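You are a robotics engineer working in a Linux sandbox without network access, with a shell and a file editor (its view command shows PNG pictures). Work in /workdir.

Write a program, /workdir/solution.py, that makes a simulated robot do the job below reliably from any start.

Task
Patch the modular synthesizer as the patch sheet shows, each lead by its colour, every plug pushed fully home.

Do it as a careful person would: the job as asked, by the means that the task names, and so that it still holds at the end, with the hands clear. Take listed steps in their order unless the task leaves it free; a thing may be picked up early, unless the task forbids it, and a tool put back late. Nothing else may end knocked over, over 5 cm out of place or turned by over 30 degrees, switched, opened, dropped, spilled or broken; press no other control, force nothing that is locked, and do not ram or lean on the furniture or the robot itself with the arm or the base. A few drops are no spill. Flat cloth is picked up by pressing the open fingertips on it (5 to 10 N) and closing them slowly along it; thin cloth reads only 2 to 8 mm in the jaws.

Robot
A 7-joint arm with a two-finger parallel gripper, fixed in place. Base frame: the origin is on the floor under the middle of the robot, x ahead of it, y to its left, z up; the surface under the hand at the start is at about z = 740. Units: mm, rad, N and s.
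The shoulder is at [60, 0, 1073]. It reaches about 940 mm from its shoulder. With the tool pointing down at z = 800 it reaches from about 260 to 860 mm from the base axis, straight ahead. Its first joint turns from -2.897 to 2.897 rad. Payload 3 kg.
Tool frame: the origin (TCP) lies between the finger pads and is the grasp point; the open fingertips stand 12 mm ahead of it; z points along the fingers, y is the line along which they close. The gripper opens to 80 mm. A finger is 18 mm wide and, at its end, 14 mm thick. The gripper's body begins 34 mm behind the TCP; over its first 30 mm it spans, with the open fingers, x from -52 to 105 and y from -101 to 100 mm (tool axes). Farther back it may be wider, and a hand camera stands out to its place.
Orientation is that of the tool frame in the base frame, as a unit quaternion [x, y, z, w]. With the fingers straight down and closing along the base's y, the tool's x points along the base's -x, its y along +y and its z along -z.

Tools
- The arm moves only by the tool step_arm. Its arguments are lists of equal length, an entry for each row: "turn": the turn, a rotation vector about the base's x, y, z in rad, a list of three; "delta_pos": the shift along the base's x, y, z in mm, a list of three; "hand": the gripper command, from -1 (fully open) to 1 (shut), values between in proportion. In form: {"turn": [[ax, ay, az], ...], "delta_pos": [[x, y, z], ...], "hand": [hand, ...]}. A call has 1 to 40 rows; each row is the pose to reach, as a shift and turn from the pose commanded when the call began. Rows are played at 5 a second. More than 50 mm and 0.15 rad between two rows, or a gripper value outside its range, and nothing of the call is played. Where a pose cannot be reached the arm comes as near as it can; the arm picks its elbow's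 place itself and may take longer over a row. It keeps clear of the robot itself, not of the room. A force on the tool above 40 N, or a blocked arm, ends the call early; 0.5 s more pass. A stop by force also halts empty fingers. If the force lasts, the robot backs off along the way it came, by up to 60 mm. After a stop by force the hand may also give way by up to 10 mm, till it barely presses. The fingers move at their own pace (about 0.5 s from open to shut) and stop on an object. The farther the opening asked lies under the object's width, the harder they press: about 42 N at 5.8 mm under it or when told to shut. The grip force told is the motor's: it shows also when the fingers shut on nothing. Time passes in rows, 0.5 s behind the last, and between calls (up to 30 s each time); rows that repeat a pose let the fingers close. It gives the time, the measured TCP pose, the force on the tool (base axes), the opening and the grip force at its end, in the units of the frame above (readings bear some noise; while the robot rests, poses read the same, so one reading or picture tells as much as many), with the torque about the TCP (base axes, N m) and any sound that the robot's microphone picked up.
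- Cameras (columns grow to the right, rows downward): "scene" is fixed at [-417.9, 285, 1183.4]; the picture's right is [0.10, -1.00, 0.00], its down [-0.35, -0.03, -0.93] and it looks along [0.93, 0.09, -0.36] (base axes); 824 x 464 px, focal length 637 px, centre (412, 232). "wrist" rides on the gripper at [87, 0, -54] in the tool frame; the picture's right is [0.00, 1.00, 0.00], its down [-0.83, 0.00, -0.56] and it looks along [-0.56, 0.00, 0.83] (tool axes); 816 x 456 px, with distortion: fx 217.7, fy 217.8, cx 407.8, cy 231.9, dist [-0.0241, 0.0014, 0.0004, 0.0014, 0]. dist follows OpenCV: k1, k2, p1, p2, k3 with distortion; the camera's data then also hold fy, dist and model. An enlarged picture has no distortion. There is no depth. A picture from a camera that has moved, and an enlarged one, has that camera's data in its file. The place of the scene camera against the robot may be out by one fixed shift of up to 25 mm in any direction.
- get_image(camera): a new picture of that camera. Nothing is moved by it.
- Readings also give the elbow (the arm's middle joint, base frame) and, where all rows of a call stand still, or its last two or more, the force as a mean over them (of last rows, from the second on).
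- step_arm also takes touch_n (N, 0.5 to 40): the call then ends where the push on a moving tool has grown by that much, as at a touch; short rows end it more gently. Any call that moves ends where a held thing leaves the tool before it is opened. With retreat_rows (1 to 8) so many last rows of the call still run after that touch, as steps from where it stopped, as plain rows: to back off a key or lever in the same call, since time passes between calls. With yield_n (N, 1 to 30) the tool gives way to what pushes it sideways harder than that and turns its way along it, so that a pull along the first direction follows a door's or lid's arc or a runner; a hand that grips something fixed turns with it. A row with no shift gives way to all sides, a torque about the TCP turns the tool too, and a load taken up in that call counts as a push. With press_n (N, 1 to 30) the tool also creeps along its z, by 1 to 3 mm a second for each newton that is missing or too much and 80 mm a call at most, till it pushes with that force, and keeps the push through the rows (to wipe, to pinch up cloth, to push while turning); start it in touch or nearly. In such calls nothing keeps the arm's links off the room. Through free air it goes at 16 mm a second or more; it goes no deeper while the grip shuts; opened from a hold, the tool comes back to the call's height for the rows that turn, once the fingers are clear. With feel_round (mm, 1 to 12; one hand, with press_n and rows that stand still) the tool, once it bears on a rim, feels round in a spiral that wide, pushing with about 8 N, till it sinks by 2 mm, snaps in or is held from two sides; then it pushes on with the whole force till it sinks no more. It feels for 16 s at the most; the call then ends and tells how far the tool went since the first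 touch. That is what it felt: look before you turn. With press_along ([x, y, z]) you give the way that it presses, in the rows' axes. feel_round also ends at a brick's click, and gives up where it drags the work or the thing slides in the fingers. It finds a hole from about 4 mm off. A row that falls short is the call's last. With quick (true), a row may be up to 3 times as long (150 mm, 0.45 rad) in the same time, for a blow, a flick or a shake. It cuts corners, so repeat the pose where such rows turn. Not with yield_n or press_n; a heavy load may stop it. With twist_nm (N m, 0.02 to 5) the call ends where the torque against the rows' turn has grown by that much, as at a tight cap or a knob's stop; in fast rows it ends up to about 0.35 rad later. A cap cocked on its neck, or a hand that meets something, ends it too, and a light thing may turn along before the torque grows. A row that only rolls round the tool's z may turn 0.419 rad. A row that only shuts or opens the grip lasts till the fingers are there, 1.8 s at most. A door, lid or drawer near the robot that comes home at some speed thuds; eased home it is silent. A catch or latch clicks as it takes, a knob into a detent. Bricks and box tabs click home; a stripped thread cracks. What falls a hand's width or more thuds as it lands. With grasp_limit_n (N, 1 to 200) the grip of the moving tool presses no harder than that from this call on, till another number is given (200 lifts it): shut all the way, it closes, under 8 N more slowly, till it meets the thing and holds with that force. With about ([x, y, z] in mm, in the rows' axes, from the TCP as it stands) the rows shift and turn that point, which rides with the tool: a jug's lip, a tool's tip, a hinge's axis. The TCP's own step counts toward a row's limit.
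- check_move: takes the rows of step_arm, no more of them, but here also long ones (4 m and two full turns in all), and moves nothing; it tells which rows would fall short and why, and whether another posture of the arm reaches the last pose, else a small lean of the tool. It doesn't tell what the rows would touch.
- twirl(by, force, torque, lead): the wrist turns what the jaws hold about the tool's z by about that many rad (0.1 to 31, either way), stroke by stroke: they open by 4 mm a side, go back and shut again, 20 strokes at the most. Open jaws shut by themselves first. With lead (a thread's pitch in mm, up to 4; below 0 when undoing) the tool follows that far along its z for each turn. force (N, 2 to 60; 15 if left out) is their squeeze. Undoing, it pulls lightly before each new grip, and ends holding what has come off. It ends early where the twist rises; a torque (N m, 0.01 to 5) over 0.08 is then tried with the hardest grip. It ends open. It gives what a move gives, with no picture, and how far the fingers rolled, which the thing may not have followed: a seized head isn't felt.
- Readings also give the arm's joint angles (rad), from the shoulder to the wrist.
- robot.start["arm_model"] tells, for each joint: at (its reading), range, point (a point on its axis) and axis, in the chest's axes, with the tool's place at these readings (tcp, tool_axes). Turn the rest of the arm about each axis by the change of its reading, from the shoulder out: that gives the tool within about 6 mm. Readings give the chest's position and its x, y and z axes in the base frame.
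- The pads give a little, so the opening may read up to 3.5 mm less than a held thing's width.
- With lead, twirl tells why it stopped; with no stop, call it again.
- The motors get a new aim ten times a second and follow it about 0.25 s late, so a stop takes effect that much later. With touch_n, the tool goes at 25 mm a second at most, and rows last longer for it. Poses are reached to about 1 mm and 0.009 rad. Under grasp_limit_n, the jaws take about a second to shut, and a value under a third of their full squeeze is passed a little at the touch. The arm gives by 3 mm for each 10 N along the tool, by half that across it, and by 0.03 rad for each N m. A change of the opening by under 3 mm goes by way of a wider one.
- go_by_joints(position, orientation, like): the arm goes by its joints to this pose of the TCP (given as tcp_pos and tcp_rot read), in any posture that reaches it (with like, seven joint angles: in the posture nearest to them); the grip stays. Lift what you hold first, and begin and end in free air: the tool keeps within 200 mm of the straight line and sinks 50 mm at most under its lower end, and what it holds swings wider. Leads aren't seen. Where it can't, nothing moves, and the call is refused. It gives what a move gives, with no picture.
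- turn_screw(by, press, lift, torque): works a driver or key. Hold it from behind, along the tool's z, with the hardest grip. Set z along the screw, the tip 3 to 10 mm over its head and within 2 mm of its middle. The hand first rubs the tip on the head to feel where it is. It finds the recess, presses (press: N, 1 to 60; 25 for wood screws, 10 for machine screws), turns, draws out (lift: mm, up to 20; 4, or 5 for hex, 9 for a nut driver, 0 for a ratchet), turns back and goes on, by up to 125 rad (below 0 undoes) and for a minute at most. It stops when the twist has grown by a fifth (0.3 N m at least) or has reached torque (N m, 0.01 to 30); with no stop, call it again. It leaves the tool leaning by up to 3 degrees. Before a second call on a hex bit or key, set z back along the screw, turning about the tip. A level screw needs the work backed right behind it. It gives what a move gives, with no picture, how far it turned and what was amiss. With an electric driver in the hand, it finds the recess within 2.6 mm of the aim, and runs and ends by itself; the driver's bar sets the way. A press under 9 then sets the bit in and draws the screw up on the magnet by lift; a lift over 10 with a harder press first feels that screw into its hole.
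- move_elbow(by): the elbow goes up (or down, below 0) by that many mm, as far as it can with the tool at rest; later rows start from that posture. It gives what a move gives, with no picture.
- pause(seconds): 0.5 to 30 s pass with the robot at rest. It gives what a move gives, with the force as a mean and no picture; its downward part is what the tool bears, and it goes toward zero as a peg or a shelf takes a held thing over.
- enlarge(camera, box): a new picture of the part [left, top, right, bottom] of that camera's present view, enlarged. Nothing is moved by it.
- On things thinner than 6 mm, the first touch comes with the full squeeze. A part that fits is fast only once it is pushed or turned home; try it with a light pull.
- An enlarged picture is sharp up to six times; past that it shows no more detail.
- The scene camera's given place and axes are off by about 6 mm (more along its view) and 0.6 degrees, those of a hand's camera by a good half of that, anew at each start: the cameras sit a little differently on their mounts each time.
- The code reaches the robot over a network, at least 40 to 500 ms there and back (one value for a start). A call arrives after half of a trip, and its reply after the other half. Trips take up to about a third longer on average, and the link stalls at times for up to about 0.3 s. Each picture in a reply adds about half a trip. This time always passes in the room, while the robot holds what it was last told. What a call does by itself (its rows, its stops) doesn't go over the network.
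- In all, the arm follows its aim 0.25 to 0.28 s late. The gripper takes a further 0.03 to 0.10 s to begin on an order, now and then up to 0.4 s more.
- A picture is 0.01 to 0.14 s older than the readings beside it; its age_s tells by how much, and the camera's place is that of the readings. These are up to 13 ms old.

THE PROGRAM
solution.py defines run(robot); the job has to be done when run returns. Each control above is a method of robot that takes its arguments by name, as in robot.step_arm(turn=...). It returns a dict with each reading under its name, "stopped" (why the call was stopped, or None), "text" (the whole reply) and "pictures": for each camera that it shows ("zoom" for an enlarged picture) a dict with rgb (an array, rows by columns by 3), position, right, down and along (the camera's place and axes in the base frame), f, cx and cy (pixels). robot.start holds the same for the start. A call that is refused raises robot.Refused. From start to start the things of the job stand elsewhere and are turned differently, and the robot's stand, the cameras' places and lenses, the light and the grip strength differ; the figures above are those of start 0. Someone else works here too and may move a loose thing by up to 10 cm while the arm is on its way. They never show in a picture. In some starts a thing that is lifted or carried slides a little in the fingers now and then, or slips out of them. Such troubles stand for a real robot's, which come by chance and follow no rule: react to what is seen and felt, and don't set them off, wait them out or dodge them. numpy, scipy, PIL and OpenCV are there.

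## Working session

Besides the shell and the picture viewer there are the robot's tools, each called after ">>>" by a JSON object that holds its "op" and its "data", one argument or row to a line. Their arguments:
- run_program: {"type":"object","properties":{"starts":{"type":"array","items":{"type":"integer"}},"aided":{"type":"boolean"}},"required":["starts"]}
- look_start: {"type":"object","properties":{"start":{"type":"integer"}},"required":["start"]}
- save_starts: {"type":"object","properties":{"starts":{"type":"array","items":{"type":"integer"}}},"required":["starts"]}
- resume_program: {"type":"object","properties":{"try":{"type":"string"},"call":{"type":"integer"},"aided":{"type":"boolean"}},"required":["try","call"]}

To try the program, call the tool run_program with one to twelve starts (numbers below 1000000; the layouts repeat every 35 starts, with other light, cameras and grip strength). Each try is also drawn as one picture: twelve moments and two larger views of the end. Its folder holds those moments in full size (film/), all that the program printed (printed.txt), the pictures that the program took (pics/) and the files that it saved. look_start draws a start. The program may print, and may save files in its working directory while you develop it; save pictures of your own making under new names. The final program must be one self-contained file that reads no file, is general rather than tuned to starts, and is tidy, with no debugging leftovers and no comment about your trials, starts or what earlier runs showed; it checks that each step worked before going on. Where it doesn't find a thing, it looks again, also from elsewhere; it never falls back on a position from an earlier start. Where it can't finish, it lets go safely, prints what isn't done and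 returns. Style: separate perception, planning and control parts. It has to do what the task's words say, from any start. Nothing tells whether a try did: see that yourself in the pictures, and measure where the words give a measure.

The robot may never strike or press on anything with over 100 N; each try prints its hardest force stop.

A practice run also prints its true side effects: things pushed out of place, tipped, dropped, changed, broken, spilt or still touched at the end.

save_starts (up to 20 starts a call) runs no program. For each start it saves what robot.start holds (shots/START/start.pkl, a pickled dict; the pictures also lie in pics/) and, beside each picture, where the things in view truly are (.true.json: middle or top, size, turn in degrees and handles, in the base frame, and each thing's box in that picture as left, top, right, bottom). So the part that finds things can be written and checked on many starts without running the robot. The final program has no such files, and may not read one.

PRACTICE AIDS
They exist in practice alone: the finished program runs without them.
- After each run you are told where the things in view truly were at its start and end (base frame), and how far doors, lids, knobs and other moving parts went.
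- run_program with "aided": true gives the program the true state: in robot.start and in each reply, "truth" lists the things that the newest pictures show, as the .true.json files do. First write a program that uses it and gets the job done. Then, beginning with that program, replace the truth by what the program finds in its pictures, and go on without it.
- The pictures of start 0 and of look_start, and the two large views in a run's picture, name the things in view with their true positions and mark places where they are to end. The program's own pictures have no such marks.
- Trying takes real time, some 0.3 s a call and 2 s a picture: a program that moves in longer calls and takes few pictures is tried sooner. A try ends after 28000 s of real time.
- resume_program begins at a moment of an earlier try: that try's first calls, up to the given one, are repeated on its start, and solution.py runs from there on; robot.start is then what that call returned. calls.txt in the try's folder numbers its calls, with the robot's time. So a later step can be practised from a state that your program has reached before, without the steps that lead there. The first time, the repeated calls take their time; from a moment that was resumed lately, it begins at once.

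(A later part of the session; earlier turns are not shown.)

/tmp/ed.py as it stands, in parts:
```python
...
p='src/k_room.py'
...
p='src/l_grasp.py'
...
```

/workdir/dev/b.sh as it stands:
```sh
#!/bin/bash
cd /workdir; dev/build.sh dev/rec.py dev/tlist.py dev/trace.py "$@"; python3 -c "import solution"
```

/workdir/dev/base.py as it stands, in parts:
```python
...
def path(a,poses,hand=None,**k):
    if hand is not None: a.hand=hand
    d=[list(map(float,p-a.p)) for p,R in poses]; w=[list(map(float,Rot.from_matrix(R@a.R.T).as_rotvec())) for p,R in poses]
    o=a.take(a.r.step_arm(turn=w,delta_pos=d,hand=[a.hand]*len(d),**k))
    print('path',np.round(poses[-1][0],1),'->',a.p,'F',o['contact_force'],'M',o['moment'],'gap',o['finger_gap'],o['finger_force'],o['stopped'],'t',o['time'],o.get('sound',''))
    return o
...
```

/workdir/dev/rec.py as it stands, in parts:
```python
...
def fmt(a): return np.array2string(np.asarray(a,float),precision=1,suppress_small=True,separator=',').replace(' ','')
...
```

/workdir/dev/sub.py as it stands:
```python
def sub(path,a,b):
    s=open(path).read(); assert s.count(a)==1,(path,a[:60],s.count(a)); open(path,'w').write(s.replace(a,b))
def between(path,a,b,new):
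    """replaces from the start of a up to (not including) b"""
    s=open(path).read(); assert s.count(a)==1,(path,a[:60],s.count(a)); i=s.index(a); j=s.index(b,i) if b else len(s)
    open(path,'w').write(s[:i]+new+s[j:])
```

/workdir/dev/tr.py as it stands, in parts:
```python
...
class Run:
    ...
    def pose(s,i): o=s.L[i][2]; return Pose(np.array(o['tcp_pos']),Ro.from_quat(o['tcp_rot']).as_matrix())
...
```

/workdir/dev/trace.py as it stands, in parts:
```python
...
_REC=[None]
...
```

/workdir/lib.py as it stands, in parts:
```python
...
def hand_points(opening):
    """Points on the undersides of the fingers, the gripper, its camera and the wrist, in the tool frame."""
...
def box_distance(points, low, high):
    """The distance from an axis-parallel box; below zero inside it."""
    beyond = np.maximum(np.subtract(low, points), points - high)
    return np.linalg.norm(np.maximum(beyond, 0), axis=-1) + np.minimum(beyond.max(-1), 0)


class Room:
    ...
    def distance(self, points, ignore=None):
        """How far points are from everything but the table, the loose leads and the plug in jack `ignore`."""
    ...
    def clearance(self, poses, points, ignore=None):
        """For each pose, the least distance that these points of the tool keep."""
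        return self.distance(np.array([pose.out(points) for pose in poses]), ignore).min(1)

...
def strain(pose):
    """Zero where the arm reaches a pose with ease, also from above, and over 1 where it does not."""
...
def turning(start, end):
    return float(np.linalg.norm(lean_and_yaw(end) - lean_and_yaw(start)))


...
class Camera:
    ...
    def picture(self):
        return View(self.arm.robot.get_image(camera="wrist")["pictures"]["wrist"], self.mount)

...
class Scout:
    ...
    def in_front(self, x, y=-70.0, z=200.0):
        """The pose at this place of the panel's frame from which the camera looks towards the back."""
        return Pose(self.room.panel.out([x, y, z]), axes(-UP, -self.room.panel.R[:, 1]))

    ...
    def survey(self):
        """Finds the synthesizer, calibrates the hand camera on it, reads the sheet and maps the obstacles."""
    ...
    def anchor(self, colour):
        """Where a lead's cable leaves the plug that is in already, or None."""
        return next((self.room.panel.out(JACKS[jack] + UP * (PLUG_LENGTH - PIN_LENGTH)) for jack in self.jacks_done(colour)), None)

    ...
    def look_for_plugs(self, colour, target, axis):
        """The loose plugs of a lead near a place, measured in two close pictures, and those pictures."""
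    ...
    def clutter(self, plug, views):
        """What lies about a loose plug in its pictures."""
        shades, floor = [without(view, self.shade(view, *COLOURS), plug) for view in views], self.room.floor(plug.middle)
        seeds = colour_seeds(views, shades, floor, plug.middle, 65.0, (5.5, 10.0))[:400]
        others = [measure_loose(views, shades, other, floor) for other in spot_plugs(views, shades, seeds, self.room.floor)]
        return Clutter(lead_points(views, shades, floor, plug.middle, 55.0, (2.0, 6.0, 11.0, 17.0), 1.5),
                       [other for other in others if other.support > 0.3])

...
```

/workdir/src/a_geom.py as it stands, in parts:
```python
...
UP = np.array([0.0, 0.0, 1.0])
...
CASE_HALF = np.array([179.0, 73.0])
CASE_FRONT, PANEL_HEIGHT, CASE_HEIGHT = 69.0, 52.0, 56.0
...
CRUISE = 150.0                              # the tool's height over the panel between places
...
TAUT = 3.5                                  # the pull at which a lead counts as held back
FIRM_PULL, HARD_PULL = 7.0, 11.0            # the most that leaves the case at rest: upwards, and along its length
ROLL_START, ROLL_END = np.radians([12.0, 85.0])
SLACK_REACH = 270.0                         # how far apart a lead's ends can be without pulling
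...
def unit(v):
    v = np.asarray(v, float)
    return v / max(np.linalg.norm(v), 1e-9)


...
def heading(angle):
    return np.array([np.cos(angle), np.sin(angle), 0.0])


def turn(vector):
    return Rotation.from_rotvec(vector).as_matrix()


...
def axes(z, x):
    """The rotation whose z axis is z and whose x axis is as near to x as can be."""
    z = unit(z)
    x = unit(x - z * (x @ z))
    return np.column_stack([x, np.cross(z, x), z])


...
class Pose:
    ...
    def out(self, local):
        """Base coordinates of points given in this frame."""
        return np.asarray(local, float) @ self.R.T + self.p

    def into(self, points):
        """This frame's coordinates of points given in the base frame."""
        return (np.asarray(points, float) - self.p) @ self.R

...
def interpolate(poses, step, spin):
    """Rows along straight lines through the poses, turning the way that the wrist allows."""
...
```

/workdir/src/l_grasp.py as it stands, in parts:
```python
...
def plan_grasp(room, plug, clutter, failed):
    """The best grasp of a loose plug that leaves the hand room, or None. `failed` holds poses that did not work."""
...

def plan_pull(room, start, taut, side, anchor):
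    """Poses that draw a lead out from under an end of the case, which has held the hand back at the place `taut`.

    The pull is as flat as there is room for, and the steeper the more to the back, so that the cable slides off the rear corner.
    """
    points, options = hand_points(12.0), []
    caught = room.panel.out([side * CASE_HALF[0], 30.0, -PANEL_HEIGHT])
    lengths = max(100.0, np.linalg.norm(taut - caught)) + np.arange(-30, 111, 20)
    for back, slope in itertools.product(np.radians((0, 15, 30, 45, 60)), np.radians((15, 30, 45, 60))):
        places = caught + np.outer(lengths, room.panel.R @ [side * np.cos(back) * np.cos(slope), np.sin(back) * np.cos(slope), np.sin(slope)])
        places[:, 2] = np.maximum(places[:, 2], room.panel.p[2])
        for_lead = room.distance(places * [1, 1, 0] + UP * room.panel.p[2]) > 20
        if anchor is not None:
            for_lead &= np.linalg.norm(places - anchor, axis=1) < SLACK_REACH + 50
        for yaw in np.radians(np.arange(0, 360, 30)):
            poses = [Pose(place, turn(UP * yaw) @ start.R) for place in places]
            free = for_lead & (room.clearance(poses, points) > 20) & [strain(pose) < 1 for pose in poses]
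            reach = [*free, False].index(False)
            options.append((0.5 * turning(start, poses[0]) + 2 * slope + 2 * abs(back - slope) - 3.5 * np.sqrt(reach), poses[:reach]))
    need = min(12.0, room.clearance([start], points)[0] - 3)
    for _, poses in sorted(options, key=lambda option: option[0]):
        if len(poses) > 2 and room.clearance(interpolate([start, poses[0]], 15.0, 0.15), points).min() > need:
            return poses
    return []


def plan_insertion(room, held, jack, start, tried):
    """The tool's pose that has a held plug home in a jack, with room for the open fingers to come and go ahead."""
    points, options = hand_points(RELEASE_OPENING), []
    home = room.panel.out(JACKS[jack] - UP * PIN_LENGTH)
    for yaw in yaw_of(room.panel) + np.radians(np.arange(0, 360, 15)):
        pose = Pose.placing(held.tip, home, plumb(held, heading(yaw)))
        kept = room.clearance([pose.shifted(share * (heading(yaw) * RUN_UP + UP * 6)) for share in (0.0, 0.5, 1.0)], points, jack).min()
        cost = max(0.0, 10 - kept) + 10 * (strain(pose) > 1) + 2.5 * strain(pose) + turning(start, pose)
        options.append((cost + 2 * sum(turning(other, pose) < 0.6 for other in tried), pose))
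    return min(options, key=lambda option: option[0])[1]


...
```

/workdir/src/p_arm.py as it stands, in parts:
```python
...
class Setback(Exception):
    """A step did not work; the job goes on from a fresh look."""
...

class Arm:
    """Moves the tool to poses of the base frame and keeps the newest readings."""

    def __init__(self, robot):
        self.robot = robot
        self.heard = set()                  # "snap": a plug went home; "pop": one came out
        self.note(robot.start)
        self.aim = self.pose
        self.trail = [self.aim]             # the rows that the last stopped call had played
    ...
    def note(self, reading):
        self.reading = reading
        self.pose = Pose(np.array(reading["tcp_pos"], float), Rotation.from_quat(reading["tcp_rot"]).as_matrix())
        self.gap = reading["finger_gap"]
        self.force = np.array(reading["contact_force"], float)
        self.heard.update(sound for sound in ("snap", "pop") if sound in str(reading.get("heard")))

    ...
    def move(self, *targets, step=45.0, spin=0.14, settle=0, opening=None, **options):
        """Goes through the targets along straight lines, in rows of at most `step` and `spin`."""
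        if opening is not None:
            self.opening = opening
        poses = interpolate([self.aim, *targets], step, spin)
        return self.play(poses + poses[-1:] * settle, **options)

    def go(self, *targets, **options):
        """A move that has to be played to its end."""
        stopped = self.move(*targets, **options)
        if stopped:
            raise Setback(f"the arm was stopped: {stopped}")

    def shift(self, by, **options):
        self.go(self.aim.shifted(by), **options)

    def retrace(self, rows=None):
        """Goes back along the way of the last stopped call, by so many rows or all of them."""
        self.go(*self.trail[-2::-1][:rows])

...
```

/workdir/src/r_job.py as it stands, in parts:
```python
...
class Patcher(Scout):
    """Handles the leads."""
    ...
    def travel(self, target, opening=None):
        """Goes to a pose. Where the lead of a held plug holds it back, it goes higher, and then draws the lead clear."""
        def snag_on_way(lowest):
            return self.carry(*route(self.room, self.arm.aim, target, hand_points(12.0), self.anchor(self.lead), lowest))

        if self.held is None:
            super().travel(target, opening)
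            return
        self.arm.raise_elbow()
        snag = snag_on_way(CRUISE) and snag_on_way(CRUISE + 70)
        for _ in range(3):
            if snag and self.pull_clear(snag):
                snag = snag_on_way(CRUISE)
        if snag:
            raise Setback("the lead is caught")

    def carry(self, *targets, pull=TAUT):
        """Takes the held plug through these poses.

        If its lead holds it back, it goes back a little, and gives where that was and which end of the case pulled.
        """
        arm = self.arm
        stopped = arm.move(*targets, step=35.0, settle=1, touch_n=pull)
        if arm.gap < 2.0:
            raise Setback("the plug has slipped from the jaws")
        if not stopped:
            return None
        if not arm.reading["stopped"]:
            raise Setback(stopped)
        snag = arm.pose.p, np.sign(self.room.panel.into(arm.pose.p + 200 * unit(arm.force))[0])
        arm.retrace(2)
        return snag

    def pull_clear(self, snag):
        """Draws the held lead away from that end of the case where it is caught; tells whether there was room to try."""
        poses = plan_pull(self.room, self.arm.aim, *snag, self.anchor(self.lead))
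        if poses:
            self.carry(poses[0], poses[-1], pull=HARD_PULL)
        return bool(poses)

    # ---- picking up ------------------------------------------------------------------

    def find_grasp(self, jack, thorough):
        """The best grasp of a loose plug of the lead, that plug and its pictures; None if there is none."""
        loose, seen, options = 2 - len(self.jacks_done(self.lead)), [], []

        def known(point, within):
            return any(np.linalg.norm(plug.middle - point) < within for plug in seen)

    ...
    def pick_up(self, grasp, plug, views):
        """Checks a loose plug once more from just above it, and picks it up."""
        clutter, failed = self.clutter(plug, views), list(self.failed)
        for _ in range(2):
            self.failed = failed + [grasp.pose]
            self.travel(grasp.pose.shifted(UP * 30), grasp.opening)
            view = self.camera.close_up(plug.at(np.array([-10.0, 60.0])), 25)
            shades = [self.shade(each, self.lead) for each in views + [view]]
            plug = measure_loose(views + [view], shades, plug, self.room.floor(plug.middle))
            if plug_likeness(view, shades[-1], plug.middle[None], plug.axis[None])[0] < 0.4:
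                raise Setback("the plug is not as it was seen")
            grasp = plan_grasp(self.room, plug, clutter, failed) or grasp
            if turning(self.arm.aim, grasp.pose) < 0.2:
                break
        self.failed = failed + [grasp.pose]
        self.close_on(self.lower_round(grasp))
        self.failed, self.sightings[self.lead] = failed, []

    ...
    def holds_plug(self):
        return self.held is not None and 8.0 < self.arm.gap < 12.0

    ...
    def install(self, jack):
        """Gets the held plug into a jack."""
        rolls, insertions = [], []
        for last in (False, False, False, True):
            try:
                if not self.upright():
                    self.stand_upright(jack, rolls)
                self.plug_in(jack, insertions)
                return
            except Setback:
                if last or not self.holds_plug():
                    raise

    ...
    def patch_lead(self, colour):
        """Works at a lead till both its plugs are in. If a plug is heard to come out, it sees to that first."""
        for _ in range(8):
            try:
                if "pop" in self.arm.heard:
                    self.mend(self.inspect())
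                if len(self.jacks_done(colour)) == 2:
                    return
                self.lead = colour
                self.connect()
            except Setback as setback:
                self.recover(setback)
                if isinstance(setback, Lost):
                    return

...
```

```bash
cd /workdir && python3 - <<'E'
import sys; sys.path.insert(0,'dev')
from tr import *
for n in ('033_start134','033_start137','033_start106'):
    r=Run(n); M=[];S=[]
    for i,(name,k,o,dt) in enumerate(r.L):
        if 'mean force' in o and o['tcp_pos'][2]>830 and not o['stopped']:
            M.append(o['mean force']); S.append(o['contact_force'])
    M=np.array(M);S=np.array(S); print(n,len(M),np.median(M,0),np.percentile(np.abs(M-np.median(M,0)),[68,95],axis=0).round(2).tolist(),np.percentile(np.abs(S),[68,95],axis=0).round(2).tolist())
print([ (k,v) for k,v in r.L[33][2].items() if k not in('truth','pictures','text')])
E
```

```text
033_start134 145 [-0.05  0.09 -0.02] [[0.35, 0.32, 0.21], [0.67, 0.67, 0.43]] [[0.5, 0.5, 0.5], [1.06, 0.9, 0.9]]
033_start137 119 [ 0.03 -0.02 -0.04] [[0.22, 0.44, 0.22], [0.46, 0.81, 0.39]] [[0.4, 0.42, 0.5], [1.0, 0.91, 1.01]]
033_start106 94 [-0.01   0.025 -0.115] [[0.37, 0.36, 0.21], [0.63, 0.55, 0.43]] [[0.5, 0.5, 0.52], [1.0, 1.0, 0.83]]
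[('stopped', None), ('2.68 times; it has an f, cx and cy of its own', '')]
```

```bash
cd /workdir && cat dev/sub.py && python3 - <<'E'
import sys; sys.path.insert(0,'dev')
from sub import *
between('src/l_grasp.py','def plan_pull(','def plan_insertion(','''def plan_pull(room, start, taut, side, swing, anchor):
    """Poses that draw a lead out from under an end of the case, which has held the hand back at the place `taut`.

    The pull is as flat as there is room for, and swung by about `swing` from the case's length towards its front.
    Gives the poses, and the most force that leaves the case at rest.
    """
    points, options = hand_points(12.0), []
    caught = room.panel.out([side * CASE_HALF[0], -50 * np.sin(swing), -PANEL_HEIGHT])
    lengths = max(100.0, np.linalg.norm(taut - caught)) + np.arange(-30, 131, 20)
    for ahead, slope in itertools.product(swing + np.radians((-15, 0, 15, 30)), np.radians((12, 25, 40))):
        way = room.panel.R @ [side * np.cos(ahead), -np.sin(ahead), 0.0]
        places = caught + np.outer(lengths, way * np.cos(slope) + UP * np.sin(slope))
        places[:, 2] = np.maximum(places[:, 2], room.panel.p[2])
        for_lead = room.distance(places * [1, 1, 0] + UP * room.panel.p[2]) > 20
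        if anchor is not None:
            for_lead &= np.linalg.norm(places - anchor, axis=1) < SLACK_REACH + 50
        force = np.interp(abs(ahead) + slope, np.radians((50, 100)), (HARD_PULL, FIRM_PULL))
        for yaw in np.radians(np.arange(-90, 91, 30)):
            poses = [Pose(place, axes(-UP, turn(UP * yaw) @ way)) for place in places]
            free = for_lead & (room.clearance(poses, points) > 15) & [strain(pose) < 1 for pose in poses]
            reach = [*free, False].index(False)
            cost = 0.3 * turning(start, poses[0]) + 0.6 * abs(yaw) + 4 * slope + 2 * abs(ahead - swing) - 3 * np.sqrt(reach)
            options.append((cost, poses[:reach], force))
    need = min(10.0, room.clearance([start], points)[0] - 3)
    for _, poses, force in sorted(options, key=lambda option: option[0]):
        for way in ([poses[0]], [Pose(poses[0].p, start.R), poses[0]]) if len(poses) > 2 else ():
            if room.clearance(interpolate([start, *way], 15.0, 0.15), points).min() > need:
                return way + poses[-1:], force
    return [], 0.0


''')
sub('src/r_job.py','''        for _ in range(3):
            if snag and self.pull_clear(snag):
                snag = snag_on_way(CRUISE)
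        if snag:
            raise Setback("the lead is caught")
''','''        for swing in PULL_SWINGS:
            if snag and self.pull_clear(snag, swing):
                snag = snag_on_way(CRUISE)
        if snag:
            raise Caught("it is caught under the case")
''')
between('src/r_job.py','    def pull_clear(','    # ---- picking up','''    def pull_clear(self, snag, swing):
        """Draws the held lead away from that end of the case where it is caught; tells whether there was room to try."""
        poses, force = plan_pull(self.room, self.arm.aim, *snag, swing, self.anchor(self.lead))
        if poses:
            self.carry(*poses, pull=force)
        return bool(poses)

''')
sub('src/r_job.py','''        for _ in range(2):
            snag = self.carry(self.arm.aim.at_height''','''        for swing in PULL_SWINGS:
            snag = self.carry(self.arm.aim.at_height''')
sub('src/r_job.py','''                return
            self.pull_clear(snag)
''','''                return
            self.pull_clear(snag, swing)
''')
sub('src/r_job.py','''            except Setback:
                if last or not self.holds_plug():''','''            except Setback as setback:
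                if last or isinstance(setback, Caught) or not self.holds_plug():''')
sub('src/p_arm.py','''class Arm:''','''class Caught(Setback):
    """The lead of the held plug does not come free."""


class Arm:''')
sub('src/a_geom.py','''ROLL_START, ROLL_END =''','''PULL_SWINGS = np.radians([20, 40, 60, -20])    # the ways to pull a caught lead, from the case's length towards its front
ROLL_START, ROLL_END =''')
E
cat > dev/x_pin.py <<'E'


def _run(robot):
    J=Patcher(robot); J.survey(); A=J.arm; P=J.room.panel
    def syn(): return [(fmt(P.into(t['centre'])[:2]),t['yaw']) for t in A.reading.get('truth',[]) if 'synth' in t['name']]
    T={}
    for e in _REC[0].log:
        for t in e[2].get('truth',[]): T.setdefault(t['name'],t)
    def near(c):
        C=P.into(T[c+' patch lead']['corners'])[:,:2]; H=cv2.convexHull(C.astype(np.float32))[:,0]
        return box_distance(np.vstack([np.linspace(a,b,200) for a,b in zip(H,np.roll(H,1,0))]),-CASE_HALF,CASE_HALF).min()
    J.lead=min(('red','orange'),key=near)
    place=min(J.sightings[J.lead],key=lambda s:np.linalg.norm(s[0]-T[J.lead+' patch lead']['centre']))
    plugs,views=J.look_for_plugs(J.lead,*place)
    for plug in sorted(plugs[:2],key=lambda p:_WHICH*abs(P.into(p.middle)[0])):
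        g=plan_grasp(J.room,plug,J.clutter(plug,views),[])
        if g: break
    J.pick_up(g,plug,views); print('X picked',J.lead,fmt(P.into(plug.middle)),len(plugs),syn()); side=np.sign(P.into(plug.middle)[0])
    def pull_clear(snag,swing):
        poses,force=plan_pull(J.room,A.aim,*snag,swing,None); print('X taut',fmt(P.into(snag[0])),snag[1],'plan',[fmt(P.into(p.p)) for p in poses],'limit %.1f'%force)
        if not poses: return False
        F=[]
        for q in interpolate([A.aim]+poses[:-1],25.0,0.14)+interpolate(poses[-2:],8.0,0.1):
            A.move(q); F.append(np.linalg.norm(A.force))
            if F[-1]>force: A.go(poses[-2]); break
        print('X   F',' '.join('%.0f'%x for x in F[-22:])); return True
    J.pull_clear=pull_clear
    try: J.travel(J.in_front(-side*170,-70,200)); print('X FREE')
    except Setback as s: print('X',s)
    J.camera.picture(); print('X end',syn(),[t['tilt'] for t in A.reading.get('truth',[]) if J.lead+' patch plug' in t['name']])
_WHICH=-1
E
dev/b.sh dev/x_pin.py
```

```text
def sub(path,a,b):
    s=open(path).read(); assert s.count(a)==1,(path,a[:60],s.count(a)); open(path,'w').write(s.replace(a,b))
def between(path,a,b,new):
    """replaces from the start of a up to (not including) b"""
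    s=open(path).read(); assert s.count(a)==1,(path,a[:60],s.count(a)); i=s.index(a); j=s.index(b,i) if b else len(s)
    open(path,'w').write(s[:i]+new+s[j:])
```

>>> {"op": "run_program", "data": {
  "starts": [134,49,60,30],
  "aided": true
}}

```text
start 134: the program ran to its end; ended at 136 s after 90 calls; force stops 0; side effects: orange patch b is still touched; picture: runs/034_start134/film.png
truly, at the start (base frame, mm): blue patch lead middle [732.0, 163.0, 743.0]; blue patch plug middle [620.0, 188.0, 745.0], turned -89.0 degrees; blue patch plug middle [624.0, 118.0, 746.0], turned -77.0 degrees; red patch lead middle [604.0, 137.0, 742.0]; red patch plug middle [512.0, 203.0, 745.0], turned -113.0 degrees; red patch plug middle [494.0, 161.0, 745.0], turned -114.0 degrees; green patch lead middle [432.0, -51.0, 742.0]; green patch plug middle [441.0, 143.0, 745.0], turned 174.0 degrees; green patch plug middle [422.0, -245.0, 745.0], turned 174.0 degrees; orange patch lead middle [554.0, -288.0, 742.0]; orange patch plug middle [444.0, -315.0, 745.0], turned -64.0 degrees; orange patch plug middle [464.0, -356.0, 745.0], turned -65.0 degrees; purple patch lead middle [546.0, -465.0, 742.0]; purple patch plug middle [447.0, -411.0, 745.0], turned -107.0 degrees; purple patch plug middle [433.0, -455.0, 745.0], turned -107.0 degrees; modular synthesizer middle [596.0, -98.0, 768.0], turned -85.0 degrees
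truly, at the end (base frame, mm): blue patch lead middle [732.0, 163.0, 743.0]; blue patch plug middle [620.0, 188.0, 745.0], turned -89.0 degrees; blue patch plug middle [624.0, 118.0, 746.0], turned -77.0 degrees; red patch lead middle [604.0, 137.0, 742.0]; red patch plug middle [512.0, 203.0, 745.0], turned -113.0 degrees; red patch plug middle [494.0, 161.0, 746.0], turned -114.0 degrees; green patch lead middle [431.0, -49.0, 742.0]; green patch plug middle [441.0, 143.0, 746.0], turned 174.0 degrees; green patch plug middle [402.0, -235.0, 746.0], turned -1.0 degrees; orange patch lead middle [523.0, -21.0, 853.0]; orange patch plug middle [451.0, -147.0, 746.0], turned 158.0 degrees; orange patch plug middle [498.0, 66.0, 986.0], turned -85.0 degrees; purple patch lead middle [546.0, -465.0, 742.0]; purple patch plug middle [447.0, -411.0, 745.0], turned -106.0 degrees; purple patch plug middle [433.0, -455.0, 745.0], turned -107.0 degrees; modular synthesizer middle [590.0, -96.0, 768.0], turned -88.0 degrees
                                                                                                                                                                                                                                                                                                                                                                                                                                                                                                                                                                                                                                                                                                                                                                                                                                                                                                                                                                                                                                                                                                                                                                                                                                                                                                                                                                                                                    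                                                                                                                                                                                                                                                                                                                                                                                                                                                                                                                                                                                                                                                                                                                                                                                                                                                                                                                                                                                                                                                                                                                                                              
RESULT 0 t 135.6

start 49: the program ran to its end; ended at 115 s after 62 calls; force stops 0; side effects: red patch a is still touched; picture: runs/034_start49/film.png
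truly, at the start (base frame, mm): blue patch lead middle [266.0, 557.0, 742.0]; blue patch plug middle [179.0, 485.0, 745.0], turned -39.0 degrees; blue patch plug middle [215.0, 456.0, 745.0], turned -38.0 degrees; red patch lead middle [402.0, 522.0, 742.0]; red patch plug middle [293.0, 511.0, 745.0], turned -69.0 degrees; red patch plug middle [295.0, 482.0, 745.0], turned -80.0 degrees; green patch lead middle [453.0, 226.0, 742.0]; green patch plug middle [314.0, 361.0, 745.0], turned -137.0 degrees; green patch plug middle [592.0, 91.0, 745.0], turned -137.0 degrees; orange patch lead middle [775.0, 287.0, 742.0]; orange patch plug middle [727.0, 195.0, 745.0], turned -50.0 degrees; purple patch lead middle [823.0, 125.0, 742.0]; purple patch plug middle [710.0, 118.0, 745.0], turned -75.0 degrees; purple patch plug middle [722.0, 74.0, 745.0], turned -75.0 degrees; modular synthesizer middle [517.0, 362.0, 768.0], turned -42.0 degrees; address label middle [214.0, 706.0, 815.0], turned -45.0 degrees
truly, at the end (base frame, mm): blue patch lead middle [267.0, 556.0, 742.0]; blue patch plug middle [179.0, 485.0, 745.0], turned -39.0 degrees; blue patch plug middle [214.0, 457.0, 745.0], turned -40.0 degrees; red patch lead middle [560.0, 317.0, 875.0]; red patch plug middle [591.0, 190.0, 977.0], turned -42.0 degrees; red patch plug middle [431.0, 353.0, 798.0], turned 93.0 degrees; green patch lead middle [453.0, 226.0, 742.0]; green patch plug middle [314.0, 361.0, 745.0], turned -137.0 degrees; green patch plug middle [592.0, 91.0, 745.0], turned -137.0 degrees; orange patch lead middle [775.0, 287.0, 742.0]; orange patch plug middle [697.0, 230.0, 745.0], turned -50.0 degrees; orange patch plug middle [727.0, 195.0, 745.0], turned -50.0 degrees; purple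 patch lead middle [823.0, 125.0, 742.0]; purple patch plug middle [710.0, 118.0, 745.0], turned -75.0 degrees; purple patch plug middle [722.0, 74.0, 745.0], turned -75.0 degrees; modular synthesizer middle [494.0, 347.0, 768.0], turned -32.0 degrees
                                                                                                                                                                                                                                                                                                                                                                                                                                                                                                                                                                                                                                                                                                                                                                                                                                                                                                                                                                                                                                                                                                                                                                                                                                                                                                                                                                                                                                                                                                                                                                                                                                                                                                                                                                                                                                                                                                                                                                                                                                                                                                                                                                                                                                    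                                                                                                                                                                                                                                                                                                                                              
RESULT 0 t 114.6

start 60: the program ran to its end; ended at 109 s after 59 calls; force stops 0; side effects: orange patch b is still touched; picture: runs/034_start60/film.png
truly, at the start (base frame, mm): blue patch lead middle [142.0, 581.0, 742.0]; blue patch plug middle [56.0, 502.0, 745.0], turned -26.0 degrees; blue patch plug middle [97.0, 482.0, 745.0], turned -26.0 degrees; red patch lead middle [232.0, 538.0, 742.0]; red patch plug middle [146.0, 465.0, 745.0], turned -38.0 degrees; red patch plug middle [182.0, 437.0, 745.0], turned -38.0 degrees; green patch lead middle [255.0, 216.0, 742.0]; green patch plug middle [126.0, 361.0, 745.0], turned -141.0 degrees; green patch plug middle [384.0, 71.0, 745.0], turned -141.0 degrees; orange patch lead middle [555.0, 213.0, 742.0]; orange patch plug middle [492.0, 119.0, 745.0], turned -22.0 degrees; orange patch plug middle [534.0, 102.0, 745.0], turned -22.0 degrees; purple patch lead middle [768.0, 114.0, 742.0]; purple patch plug middle [656.0, 99.0, 745.0], turned -71.0 degrees; purple patch plug middle [671.0, 56.0, 745.0], turned -71.0 degrees; modular synthesizer middle [381.0, 322.0, 768.0], turned -40.0 degrees
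truly, at the end (base frame, mm): blue patch lead middle [142.0, 581.0, 742.0]; blue patch plug middle [56.0, 502.0, 745.0], turned -26.0 degrees; blue patch plug middle [97.0, 482.0, 745.0], turned -26.0 degrees; red patch lead middle [232.0, 538.0, 742.0]; red patch plug middle [146.0, 465.0, 745.0], turned -38.0 degrees; red patch plug middle [182.0, 437.0, 745.0], turned -38.0 degrees; green patch lead middle [255.0, 216.0, 742.0]; green patch plug middle [126.0, 361.0, 745.0], turned -141.0 degrees; green patch plug middle [384.0, 71.0, 745.0], turned -141.0 degrees; orange patch lead middle [248.0, 370.0, 859.0]; orange patch plug middle [279.0, 294.0, 754.0], turned 50.0 degrees; orange patch plug middle [200.0, 365.0, 989.0], turned -39.0 degrees; purple patch lead middle [768.0, 114.0, 742.0]; purple patch plug middle [656.0, 99.0, 745.0], turned -71.0 degrees; purple patch plug middle [671.0, 56.0, 745.0], turned -71.0 degrees; modular synthesizer middle [379.0, 315.0, 768.0], turned -42.0 degrees
                                                                                                                                                                                                                                                                                                                                                                                                                                                                                                                                                                                                                                                                                                                                                                                                                                                                                                                                                                                                                                                                                                                                                                                                                                                                                                                                                                                                                               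                                                                                                                                                                                                                                                                                                                                                                                                                                                                                                                                                                                                                                                                                                                                                                                                                                                                                                                                                                                                                                                                                                                                                   
RESULT 0 t 108.3

start 30: the program ran to its end; ended at 129 s after 70 calls; force stops 0; side effects: red patch a is still touched; picture: runs/034_start30/film.png
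truly, at the start (base frame, mm): blue patch lead middle [400.0, 594.0, 742.0]; blue patch plug middle [316.0, 528.0, 745.0], turned -40.0 degrees; blue patch plug middle [350.0, 498.0, 745.0], turned -40.0 degrees; red patch lead middle [410.0, 408.0, 742.0]; red patch plug middle [298.0, 388.0, 745.0], turned -68.0 degrees; red patch plug middle [315.0, 345.0, 745.0], turned -68.0 degrees; green patch lead middle [369.0, 158.0, 742.0]; green patch plug middle [246.0, 308.0, 745.0], turned -143.0 degrees; green patch plug middle [493.0, 9.0, 745.0], turned -144.0 degrees; orange patch plug middle [611.0, 1.0, 745.0], turned -30.0 degrees; orange patch plug middle [650.0, -23.0, 745.0], turned -30.0 degrees; purple patch lead middle [752.0, -51.0, 742.0]; purple patch plug middle [649.0, -97.0, 745.0], turned -54.0 degrees; purple patch plug middle [676.0, -134.0, 745.0], turned -54.0 degrees; address label middle [214.0, 564.0, 815.0], turned -45.0 degrees; label feeder middle [232.0, 583.0, 777.0], turned -45.0 degrees
truly, at the end (base frame, mm): blue patch lead middle [400.0, 594.0, 742.0]; blue patch plug middle [316.0, 528.0, 745.0], turned -40.0 degrees; blue patch plug middle [350.0, 498.0, 745.0], turned -40.0 degrees; red patch lead middle [562.0, 167.0, 870.0]; red patch plug middle [584.0, 43.0, 982.0], turned -42.0 degrees; red patch plug middle [432.0, 231.0, 798.0], turned 68.0 degrees; green patch lead middle [369.0, 158.0, 742.0]; green patch plug middle [246.0, 308.0, 745.0], turned -144.0 degrees; green patch plug middle [493.0, 9.0, 745.0], turned -144.0 degrees; orange patch lead middle [686.0, 85.0, 742.0]; orange patch plug middle [611.0, 1.0, 745.0], turned -30.0 degrees; orange patch plug middle [650.0, -23.0, 745.0], turned -30.0 degrees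; purple patch lead middle [752.0, -51.0, 742.0]; purple patch plug middle [649.0, -97.0, 745.0], turned -54.0 degrees; purple patch plug middle [676.0, -134.0, 745.0], turned -54.0 degrees; modular synthesizer middle [508.0, 218.0, 768.0], turned -41.0 degrees
                                                                                                                                                                                                                                                                                                                                                                                                                                                                                                                                                                                                                                                                                                                                                                                                                                                                                                                                                                                                                                                                                                                                                                                                                                                                                                                                                                                                                                                                                                                                                                                                                                                                                                                                                                                                                                                                                                                                                                                                                                                                                                                                                                                                                          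                                                                                                                                                                                                                                                                                                                                                        
RESULT 0 t 128.6
```

```bash
cd /workdir && for d in runs/034_*; do echo $d; grep "^X" $d/printed.txt | cut -c1-220; done
```

```text
runs/034_start134
X picked orange [246.6,-149.5,-46.6] 2 [('[0.9,0.1]', -85.0)]
X taut [240.9,-138.8,39.4] 1.0 plan ['[263.4,-117.7,0.]', '[364.,-237.6,9.2]'] limit 10.0
X   F 0 1 0 1 1 4 4 4 4 5 5 6 5 5 5 6 6 7 6 7 7 8
X taut [360.,-234.4,104.2] 1.0 plan ['[273.7,-292.4,6.9]', '[327.3,-439.5,40.1]'] limit 8.4
X   F 1 1 1 1 0 1 6 7 1 1 1 0 2 1 0 1 1 0 1 1 0 1
X FREE
X end [('[-1.5,-5.7]', -88.0)] [86, 103]
runs/034_start30
X picked red [-269.,-10.5,-46.6] 2 []
X taut [-130.5,-25.2,192.9] -1.0 plan ['[-381.1,-90.6,0.]', '[-528.1,-144.2,27.]'] limit 11.0
X   F 1 3 4 6 5 1 1 1 1 1 1 1 1 1 1 1 0 2 1 1 1 1
X FREE
X end [('[0.,-0.1]', -41.0)] [91, 90]
runs/034_start49
X picked red [-265.1,-34.8,-46.6] 2 [('[0.4,0.5]', -42.0)]
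X taut [-263.1,-26.3,119.8] -1.0 plan ['[-308.4,-107.7,0.]', '[-436.6,-197.5,14.8]'] limit 11.0
X   F 5 4 5 5 5 5 4 5 5 6 5 6 6 6 6 5 6 7 8 0 1 1
X FREE
X end [('[-6.9,-26.]', -32.0)] [94, 90]
runs/034_start60
X picked orange [257.3,-69.9,-46.6] 2 [('[-0.8,0.9]', -40.0)]
X taut [252.8,-61.2,108.9] 1.0 plan ['[274.8,-131.3,0.]', '[362.9,-236.2,8.8]'] limit 10.0
X   F 1 1 3 6 4 5 2 4 4 5 5 5 4 4 5 4 5 1 1 1 0 1
X FREE
X end [('[2.1,-5.8]', -42.0)] [59, 91]
```

```bash
cd /workdir && python3 - <<'E'
import sys; sys.path.insert(0,'dev')
from sub import *
between('src/l_grasp.py','def plan_pull(','def plan_insertion(','''def plan_pull(room, start, taut, tug, swing, anchor):
    """Poses that draw a lead out from under an end of the case; at the place `taut` it has held the hand back by the force `tug`.

    The pull is as flat as there is room for, and leads away from the case's middle so as not to turn the case.
    It is swung from there by `swing` round the nearer corner.
    """
    points, options = hand_points(12.0), []
    x, y, _ = room.panel.into(taut + unit(tug) * (taut[2] - room.table) / max(-unit(tug)[2], 0.3))
    side, y = np.sign(x), np.clip(y, -CASE_HALF[1], CASE_HALF[1])
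    caught = room.panel.out([side * CASE_HALF[0], y, -PANEL_HEIGHT])
    lengths = max(100.0, np.linalg.norm(taut - caught)) + np.arange(-30, 111, 20)
    for off, slope in itertools.product(np.radians(np.arange(-45, 46, 15)), np.radians((12, 25, 40, 55))):
        way = room.panel.R @ (heading(np.arctan2(y, CASE_HALF[0]) + np.sign(y) * swing + off) * [side, 1, 1])
        places = caught + np.outer(lengths, way * np.cos(slope) + UP * np.sin(slope))
        places[:, 2] = np.maximum(places[:, 2], room.panel.p[2])
        for_lead = room.distance(places * [1, 1, 0] + UP * room.panel.p[2]) > 20
        if anchor is not None:
            for_lead &= np.linalg.norm(places - anchor, axis=1) < SLACK_REACH + 50
        for yaw in np.radians(np.arange(-90, 91, 30)):
            poses = [Pose(place, axes(-UP, turn(UP * yaw) @ way)) for place in places]
            free = for_lead & (room.clearance(poses, points) > 15) & [strain(pose) < 1 for pose in poses]
            reach = [*free, False].index(False)
            cost = 0.3 * turning(start, poses[0]) + 0.6 * abs(yaw) + 3 * slope + (4 - np.sign(off * y)) * abs(off) - 3 * np.sqrt(reach)
            options.append((cost, poses[:reach]))
    need = min(10.0, room.clearance([start], points)[0] - 3)
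    for _, poses in sorted(options, key=lambda option: option[0]):
        for way in ([poses[0]], [Pose(poses[0].p, start.R), poses[0]]) if len(poses) > 2 else ():
            if room.clearance(interpolate([start, *way], 15.0, 0.15), points).min() > need:
                return way + poses[-1:]
    return []


''')
between('src/r_job.py','    def carry(','    # ---- picking up','''    def carry(self, *targets, pull=TAUT):
        """Takes the held plug through these poses.

        If its lead holds it back, it goes back a little, and gives where that was and how the lead tugged there.
        """
        arm = self.arm
        stopped = arm.move(*targets, step=35.0, settle=1, touch_n=pull)
        if arm.gap < 2.0:
            raise Setback("the plug has slipped from the jaws")
        if not stopped:
            return None
        if not arm.reading["stopped"]:
            raise Setback(stopped)
        for _ in range(4 if pull < HARD_PULL else 0):
            arm.shift(UP * 6, settle=4)
            if np.linalg.norm(arm.force) > TAUT - 0.5:
                break
        snag = arm.pose.p, arm.force
        arm.retrace(2)
        return snag

    def pull_clear(self, snag, swing):
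        """Draws the held lead away from that end of the case where it is caught; tells whether there was room to try."""
        poses = plan_pull(self.room, self.arm.aim, *snag, swing, self.anchor(self.lead))
        if poses:
            self.carry(*poses, pull=HARD_PULL)
        return bool(poses)

''')
sub('src/p_arm.py','''np.array(reading["contact_force"], float)''','''np.array(reading.get("mean force", reading["contact_force"]), float)''')
sub('src/a_geom.py','''np.radians([20, 40, 60, -20])    # the ways to pull a caught lead, from the case's length towards its front''','''np.radians([0, 10, 25, 40])   # how far round the case's corner a caught lead is pulled, try by try''')
sub('dev/x_pin.py','''poses,force=plan_pull(J.room,A.aim,*snag,swing,None); print('X taut',fmt(P.into(snag[0])),snag[1],'plan',[fmt(P.into(p.p)) for p in poses],'limit %.1f'%force)''','''force=11; poses=plan_pull(J.room,A.aim,*snag,swing,None); print('X taut',fmt(P.into(snag[0])),fmt(snag[1]@P.R),'at',fmt(P.into(snag[0]+snag[1]*(snag[0][2]-J.room.table)/-snag[1][2])[:2]),'plan',[fmt(P.into(p.p)) for p in poses])''')
E
grep -n "arm.force\|\.force" src/*.py; dev/b.sh dev/x_pin.py
```

```text
src/p_arm.py:34:        self.force = np.array(reading.get("mean force", reading["contact_force"]), float)
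src/r_job.py:51:            if np.linalg.norm(arm.force) > TAUT - 0.5:
src/r_job.py:53:        snag = arm.pose.p, arm.force
src/r_job.py:121:        if arm.force[2] > 5.0:
src/r_job.py:253:            resisted = arm.move(lowest, step=2.0, touch_n=force - np.clip(arm.force[2], 0, 10))
```

```bash
cd /workdir && python3 - <<'E'
import sys; sys.path.insert(0,'dev')
from sub import *
sub('src/p_arm.py','''np.array(reading.get("mean force", reading["contact_force"]), float)''','''np.array(reading["contact_force"], float)''')
between('src/r_job.py','        for _ in range(4 if pull','    # ---- picking up','''        tug = self.feel_tug()
        taut = arm.pose.p
        arm.retrace(2)
        return taut, tug

    def feel_tug(self):
        """Raises the hand till the lead pulls clearly on it, and gives that force."""
        for _ in range(4):
            self.arm.shift(UP * 6, settle=4)
            tug = np.array(self.arm.reading.get("mean force", self.arm.force))
            if np.linalg.norm(tug) > 0.8 * TAUT:
                break
        return tug

    def pull_clear(self, snag, swing):
        """Draws the held lead away from that end of the case where it is caught; tells whether there was room to try."""
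        poses = plan_pull(self.room, self.arm.aim, *snag, swing, self.anchor(self.lead))
        if poses and self.arm.move(*poses, step=35.0, settle=1, touch_n=HARD_PULL):
            self.arm.retrace(2)
        return bool(poses)

''')
E
dev/b.sh dev/x_pin.py
```

```text
(no output)
```

>>> {"op": "run_program", "data": {
  "starts": [134,49],
  "aided": true
}}

```text
start 134: the program ran to its end; ended at 155 s after 103 calls; force stops 0; side effects: orange patch b is still touched; picture: runs/035_start134/film.png
truly, at the start (base frame, mm): blue patch lead middle [732.0, 163.0, 743.0]; blue patch plug middle [620.0, 188.0, 745.0], turned -89.0 degrees; blue patch plug middle [624.0, 118.0, 746.0], turned -77.0 degrees; red patch lead middle [604.0, 137.0, 742.0]; red patch plug middle [512.0, 203.0, 745.0], turned -113.0 degrees; red patch plug middle [494.0, 161.0, 745.0], turned -114.0 degrees; green patch lead middle [432.0, -51.0, 742.0]; green patch plug middle [441.0, 143.0, 745.0], turned 174.0 degrees; green patch plug middle [422.0, -245.0, 745.0], turned 174.0 degrees; orange patch lead middle [554.0, -288.0, 742.0]; orange patch plug middle [444.0, -315.0, 745.0], turned -64.0 degrees; orange patch plug middle [464.0, -356.0, 745.0], turned -65.0 degrees; purple patch lead middle [546.0, -465.0, 742.0]; purple patch plug middle [447.0, -411.0, 745.0], turned -107.0 degrees; purple patch plug middle [433.0, -455.0, 745.0], turned -107.0 degrees; modular synthesizer middle [596.0, -98.0, 768.0], turned -85.0 degrees
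truly, at the end (base frame, mm): blue patch lead middle [732.0, 163.0, 743.0]; blue patch plug middle [620.0, 188.0, 745.0], turned -89.0 degrees; blue patch plug middle [624.0, 118.0, 746.0], turned -77.0 degrees; red patch lead middle [604.0, 137.0, 742.0]; red patch plug middle [512.0, 203.0, 745.0], turned -113.0 degrees; red patch plug middle [494.0, 161.0, 745.0], turned -114.0 degrees; green patch lead middle [432.0, -51.0, 742.0]; green patch plug middle [441.0, 143.0, 746.0], turned 173.0 degrees; green patch plug middle [421.0, -244.0, 746.0], turned 170.0 degrees; orange patch lead middle [521.0, -11.0, 850.0]; orange patch plug middle [525.0, -149.0, 748.0], turned 8.0 degrees; orange patch plug middle [500.0, 65.0, 986.0], turned -88.0 degrees; purple patch lead middle [546.0, -465.0, 742.0]; purple patch plug middle [447.0, -411.0, 745.0], turned -107.0 degrees; purple patch plug middle [433.0, -455.0, 745.0], turned -107.0 degrees; modular synthesizer middle [598.0, -98.0, 768.0], turned -84.0 degrees
                                                                                                                                                                                                                                                                                                                                                                                                                                                                                                                                                                                                                                                                                                                                                                                                                                                                                                                                                                                                                                                                                                                                                                                                                                                                                                                                                                                                                     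                                                                                                                                                                                                                                                                                                                                                                                                                                                                                                                                                                                                                                                                                                                                                                                                                                                                                                                                                                                                                                                                                                                                                             
RESULT 0 t 154.4

start 49: the program ran to its end; ended at 110 s after 64 calls; force stops 0; side effects: none; picture: runs/035_start49/film.png
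truly, at the start (base frame, mm): blue patch lead middle [266.0, 557.0, 742.0]; blue patch plug middle [179.0, 485.0, 745.0], turned -39.0 degrees; blue patch plug middle [215.0, 456.0, 745.0], turned -38.0 degrees; red patch lead middle [402.0, 522.0, 742.0]; red patch plug middle [293.0, 511.0, 745.0], turned -69.0 degrees; red patch plug middle [295.0, 482.0, 745.0], turned -80.0 degrees; green patch lead middle [453.0, 226.0, 742.0]; green patch plug middle [314.0, 361.0, 745.0], turned -137.0 degrees; green patch plug middle [592.0, 91.0, 745.0], turned -137.0 degrees; orange patch lead middle [775.0, 287.0, 742.0]; orange patch plug middle [727.0, 195.0, 745.0], turned -50.0 degrees; purple patch lead middle [823.0, 125.0, 742.0]; purple patch plug middle [710.0, 118.0, 745.0], turned -75.0 degrees; purple patch plug middle [722.0, 74.0, 745.0], turned -75.0 degrees; modular synthesizer middle [517.0, 362.0, 768.0], turned -42.0 degrees; address label middle [214.0, 706.0, 815.0], turned -45.0 degrees
truly, at the end (base frame, mm): blue patch lead middle [266.0, 557.0, 742.0]; blue patch plug middle [179.0, 485.0, 745.0], turned -39.0 degrees; blue patch plug middle [215.0, 456.0, 745.0], turned -38.0 degrees; red patch lead middle [370.0, 586.0, 760.0]; red patch plug middle [281.0, 721.0, 823.0], turned -126.0 degrees; red patch plug middle [298.0, 477.0, 746.0], turned -82.0 degrees; green patch lead middle [453.0, 226.0, 742.0]; green patch plug middle [314.0, 361.0, 745.0], turned -137.0 degrees; green patch plug middle [592.0, 91.0, 745.0], turned -137.0 degrees; orange patch lead middle [775.0, 287.0, 742.0]; orange patch plug middle [697.0, 230.0, 745.0], turned -50.0 degrees; orange patch plug middle [727.0, 195.0, 745.0], turned -50.0 degrees; purple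 patch lead middle [823.0, 125.0, 742.0]; purple patch plug middle [710.0, 118.0, 745.0], turned -75.0 degrees; purple patch plug middle [722.0, 74.0, 745.0], turned -75.0 degrees; modular synthesizer middle [499.0, 351.0, 768.0], turned -34.0 degrees
                                                                                                                                                                                                                                                                                                                                                                                                                                                                                                                                                                                                                                                                                                                                                                                                                                                                                                                                                                                                                                                                                                                                                                                                                                                                                                                                                                                                                                                                                                                                                                                                                                                                                                                                                                                                                                                                                                                                                                                                                                                                                                                                                                                                                                    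                                                                                                                                                                                                                                                                                                                                              
RESULT 0 t 110.0
```

```bash
cd /workdir && for d in runs/035_*; do echo $d; grep "^X" $d/printed.txt | cut -c1-220; done; ls runs/035_start49
```

```text
runs/035_start134
X picked orange [246.3,-149.8,-46.5] 2 [('[0.9,-0.]', -85.0)]
X taut [241.6,-139.7,46.1] [-1.6,3.2,-2.2] at [171.9,1.8] plan ['[266.8,2.6,73.4]', '[347.1,3.4,188.1]']
X   F 1 0 2 1 1 1 2 4 6 6 6 7 6 8 7 7 7 7 8 8 8 9
X taut [66.6,-36.7,207.5] [2.5,-0.3,-3.8] at [234.4,-58.9] plan ['[250.7,-296.4,0.7]', '[290.2,-427.5,29.8]']
X   F 0 1 1 0 2 2 3 6 6 7 0 0 1 0 1 1 1 2 1 1 0 1
X FREE
X end [('[1.1,2.]', -84.0)] [75, 120]
runs/035_start49
X picked red [-265.,-34.7,-46.6] 2 [('[0.6,0.6]', -42.0)]
X taut [-259.2,-25.1,131.5] [1.9,2.1,-3.9] at [-169.2,72.2] plan ['[-281.5,113.5,105.8]', '[-356.,143.5,220.5]']
X   F 1 1 2 1 0 2 2 5 6 7 9 8 8 8 9 9 10 8 1 0 1 2
X the plug has slipped from the jaws
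X end [('[-5.6,-19.6]', -34.0)] [103, 90]
calls.txt
film
film.png
log_00.pkl
pics
printed.txt
solution.py
trace.pkl
```

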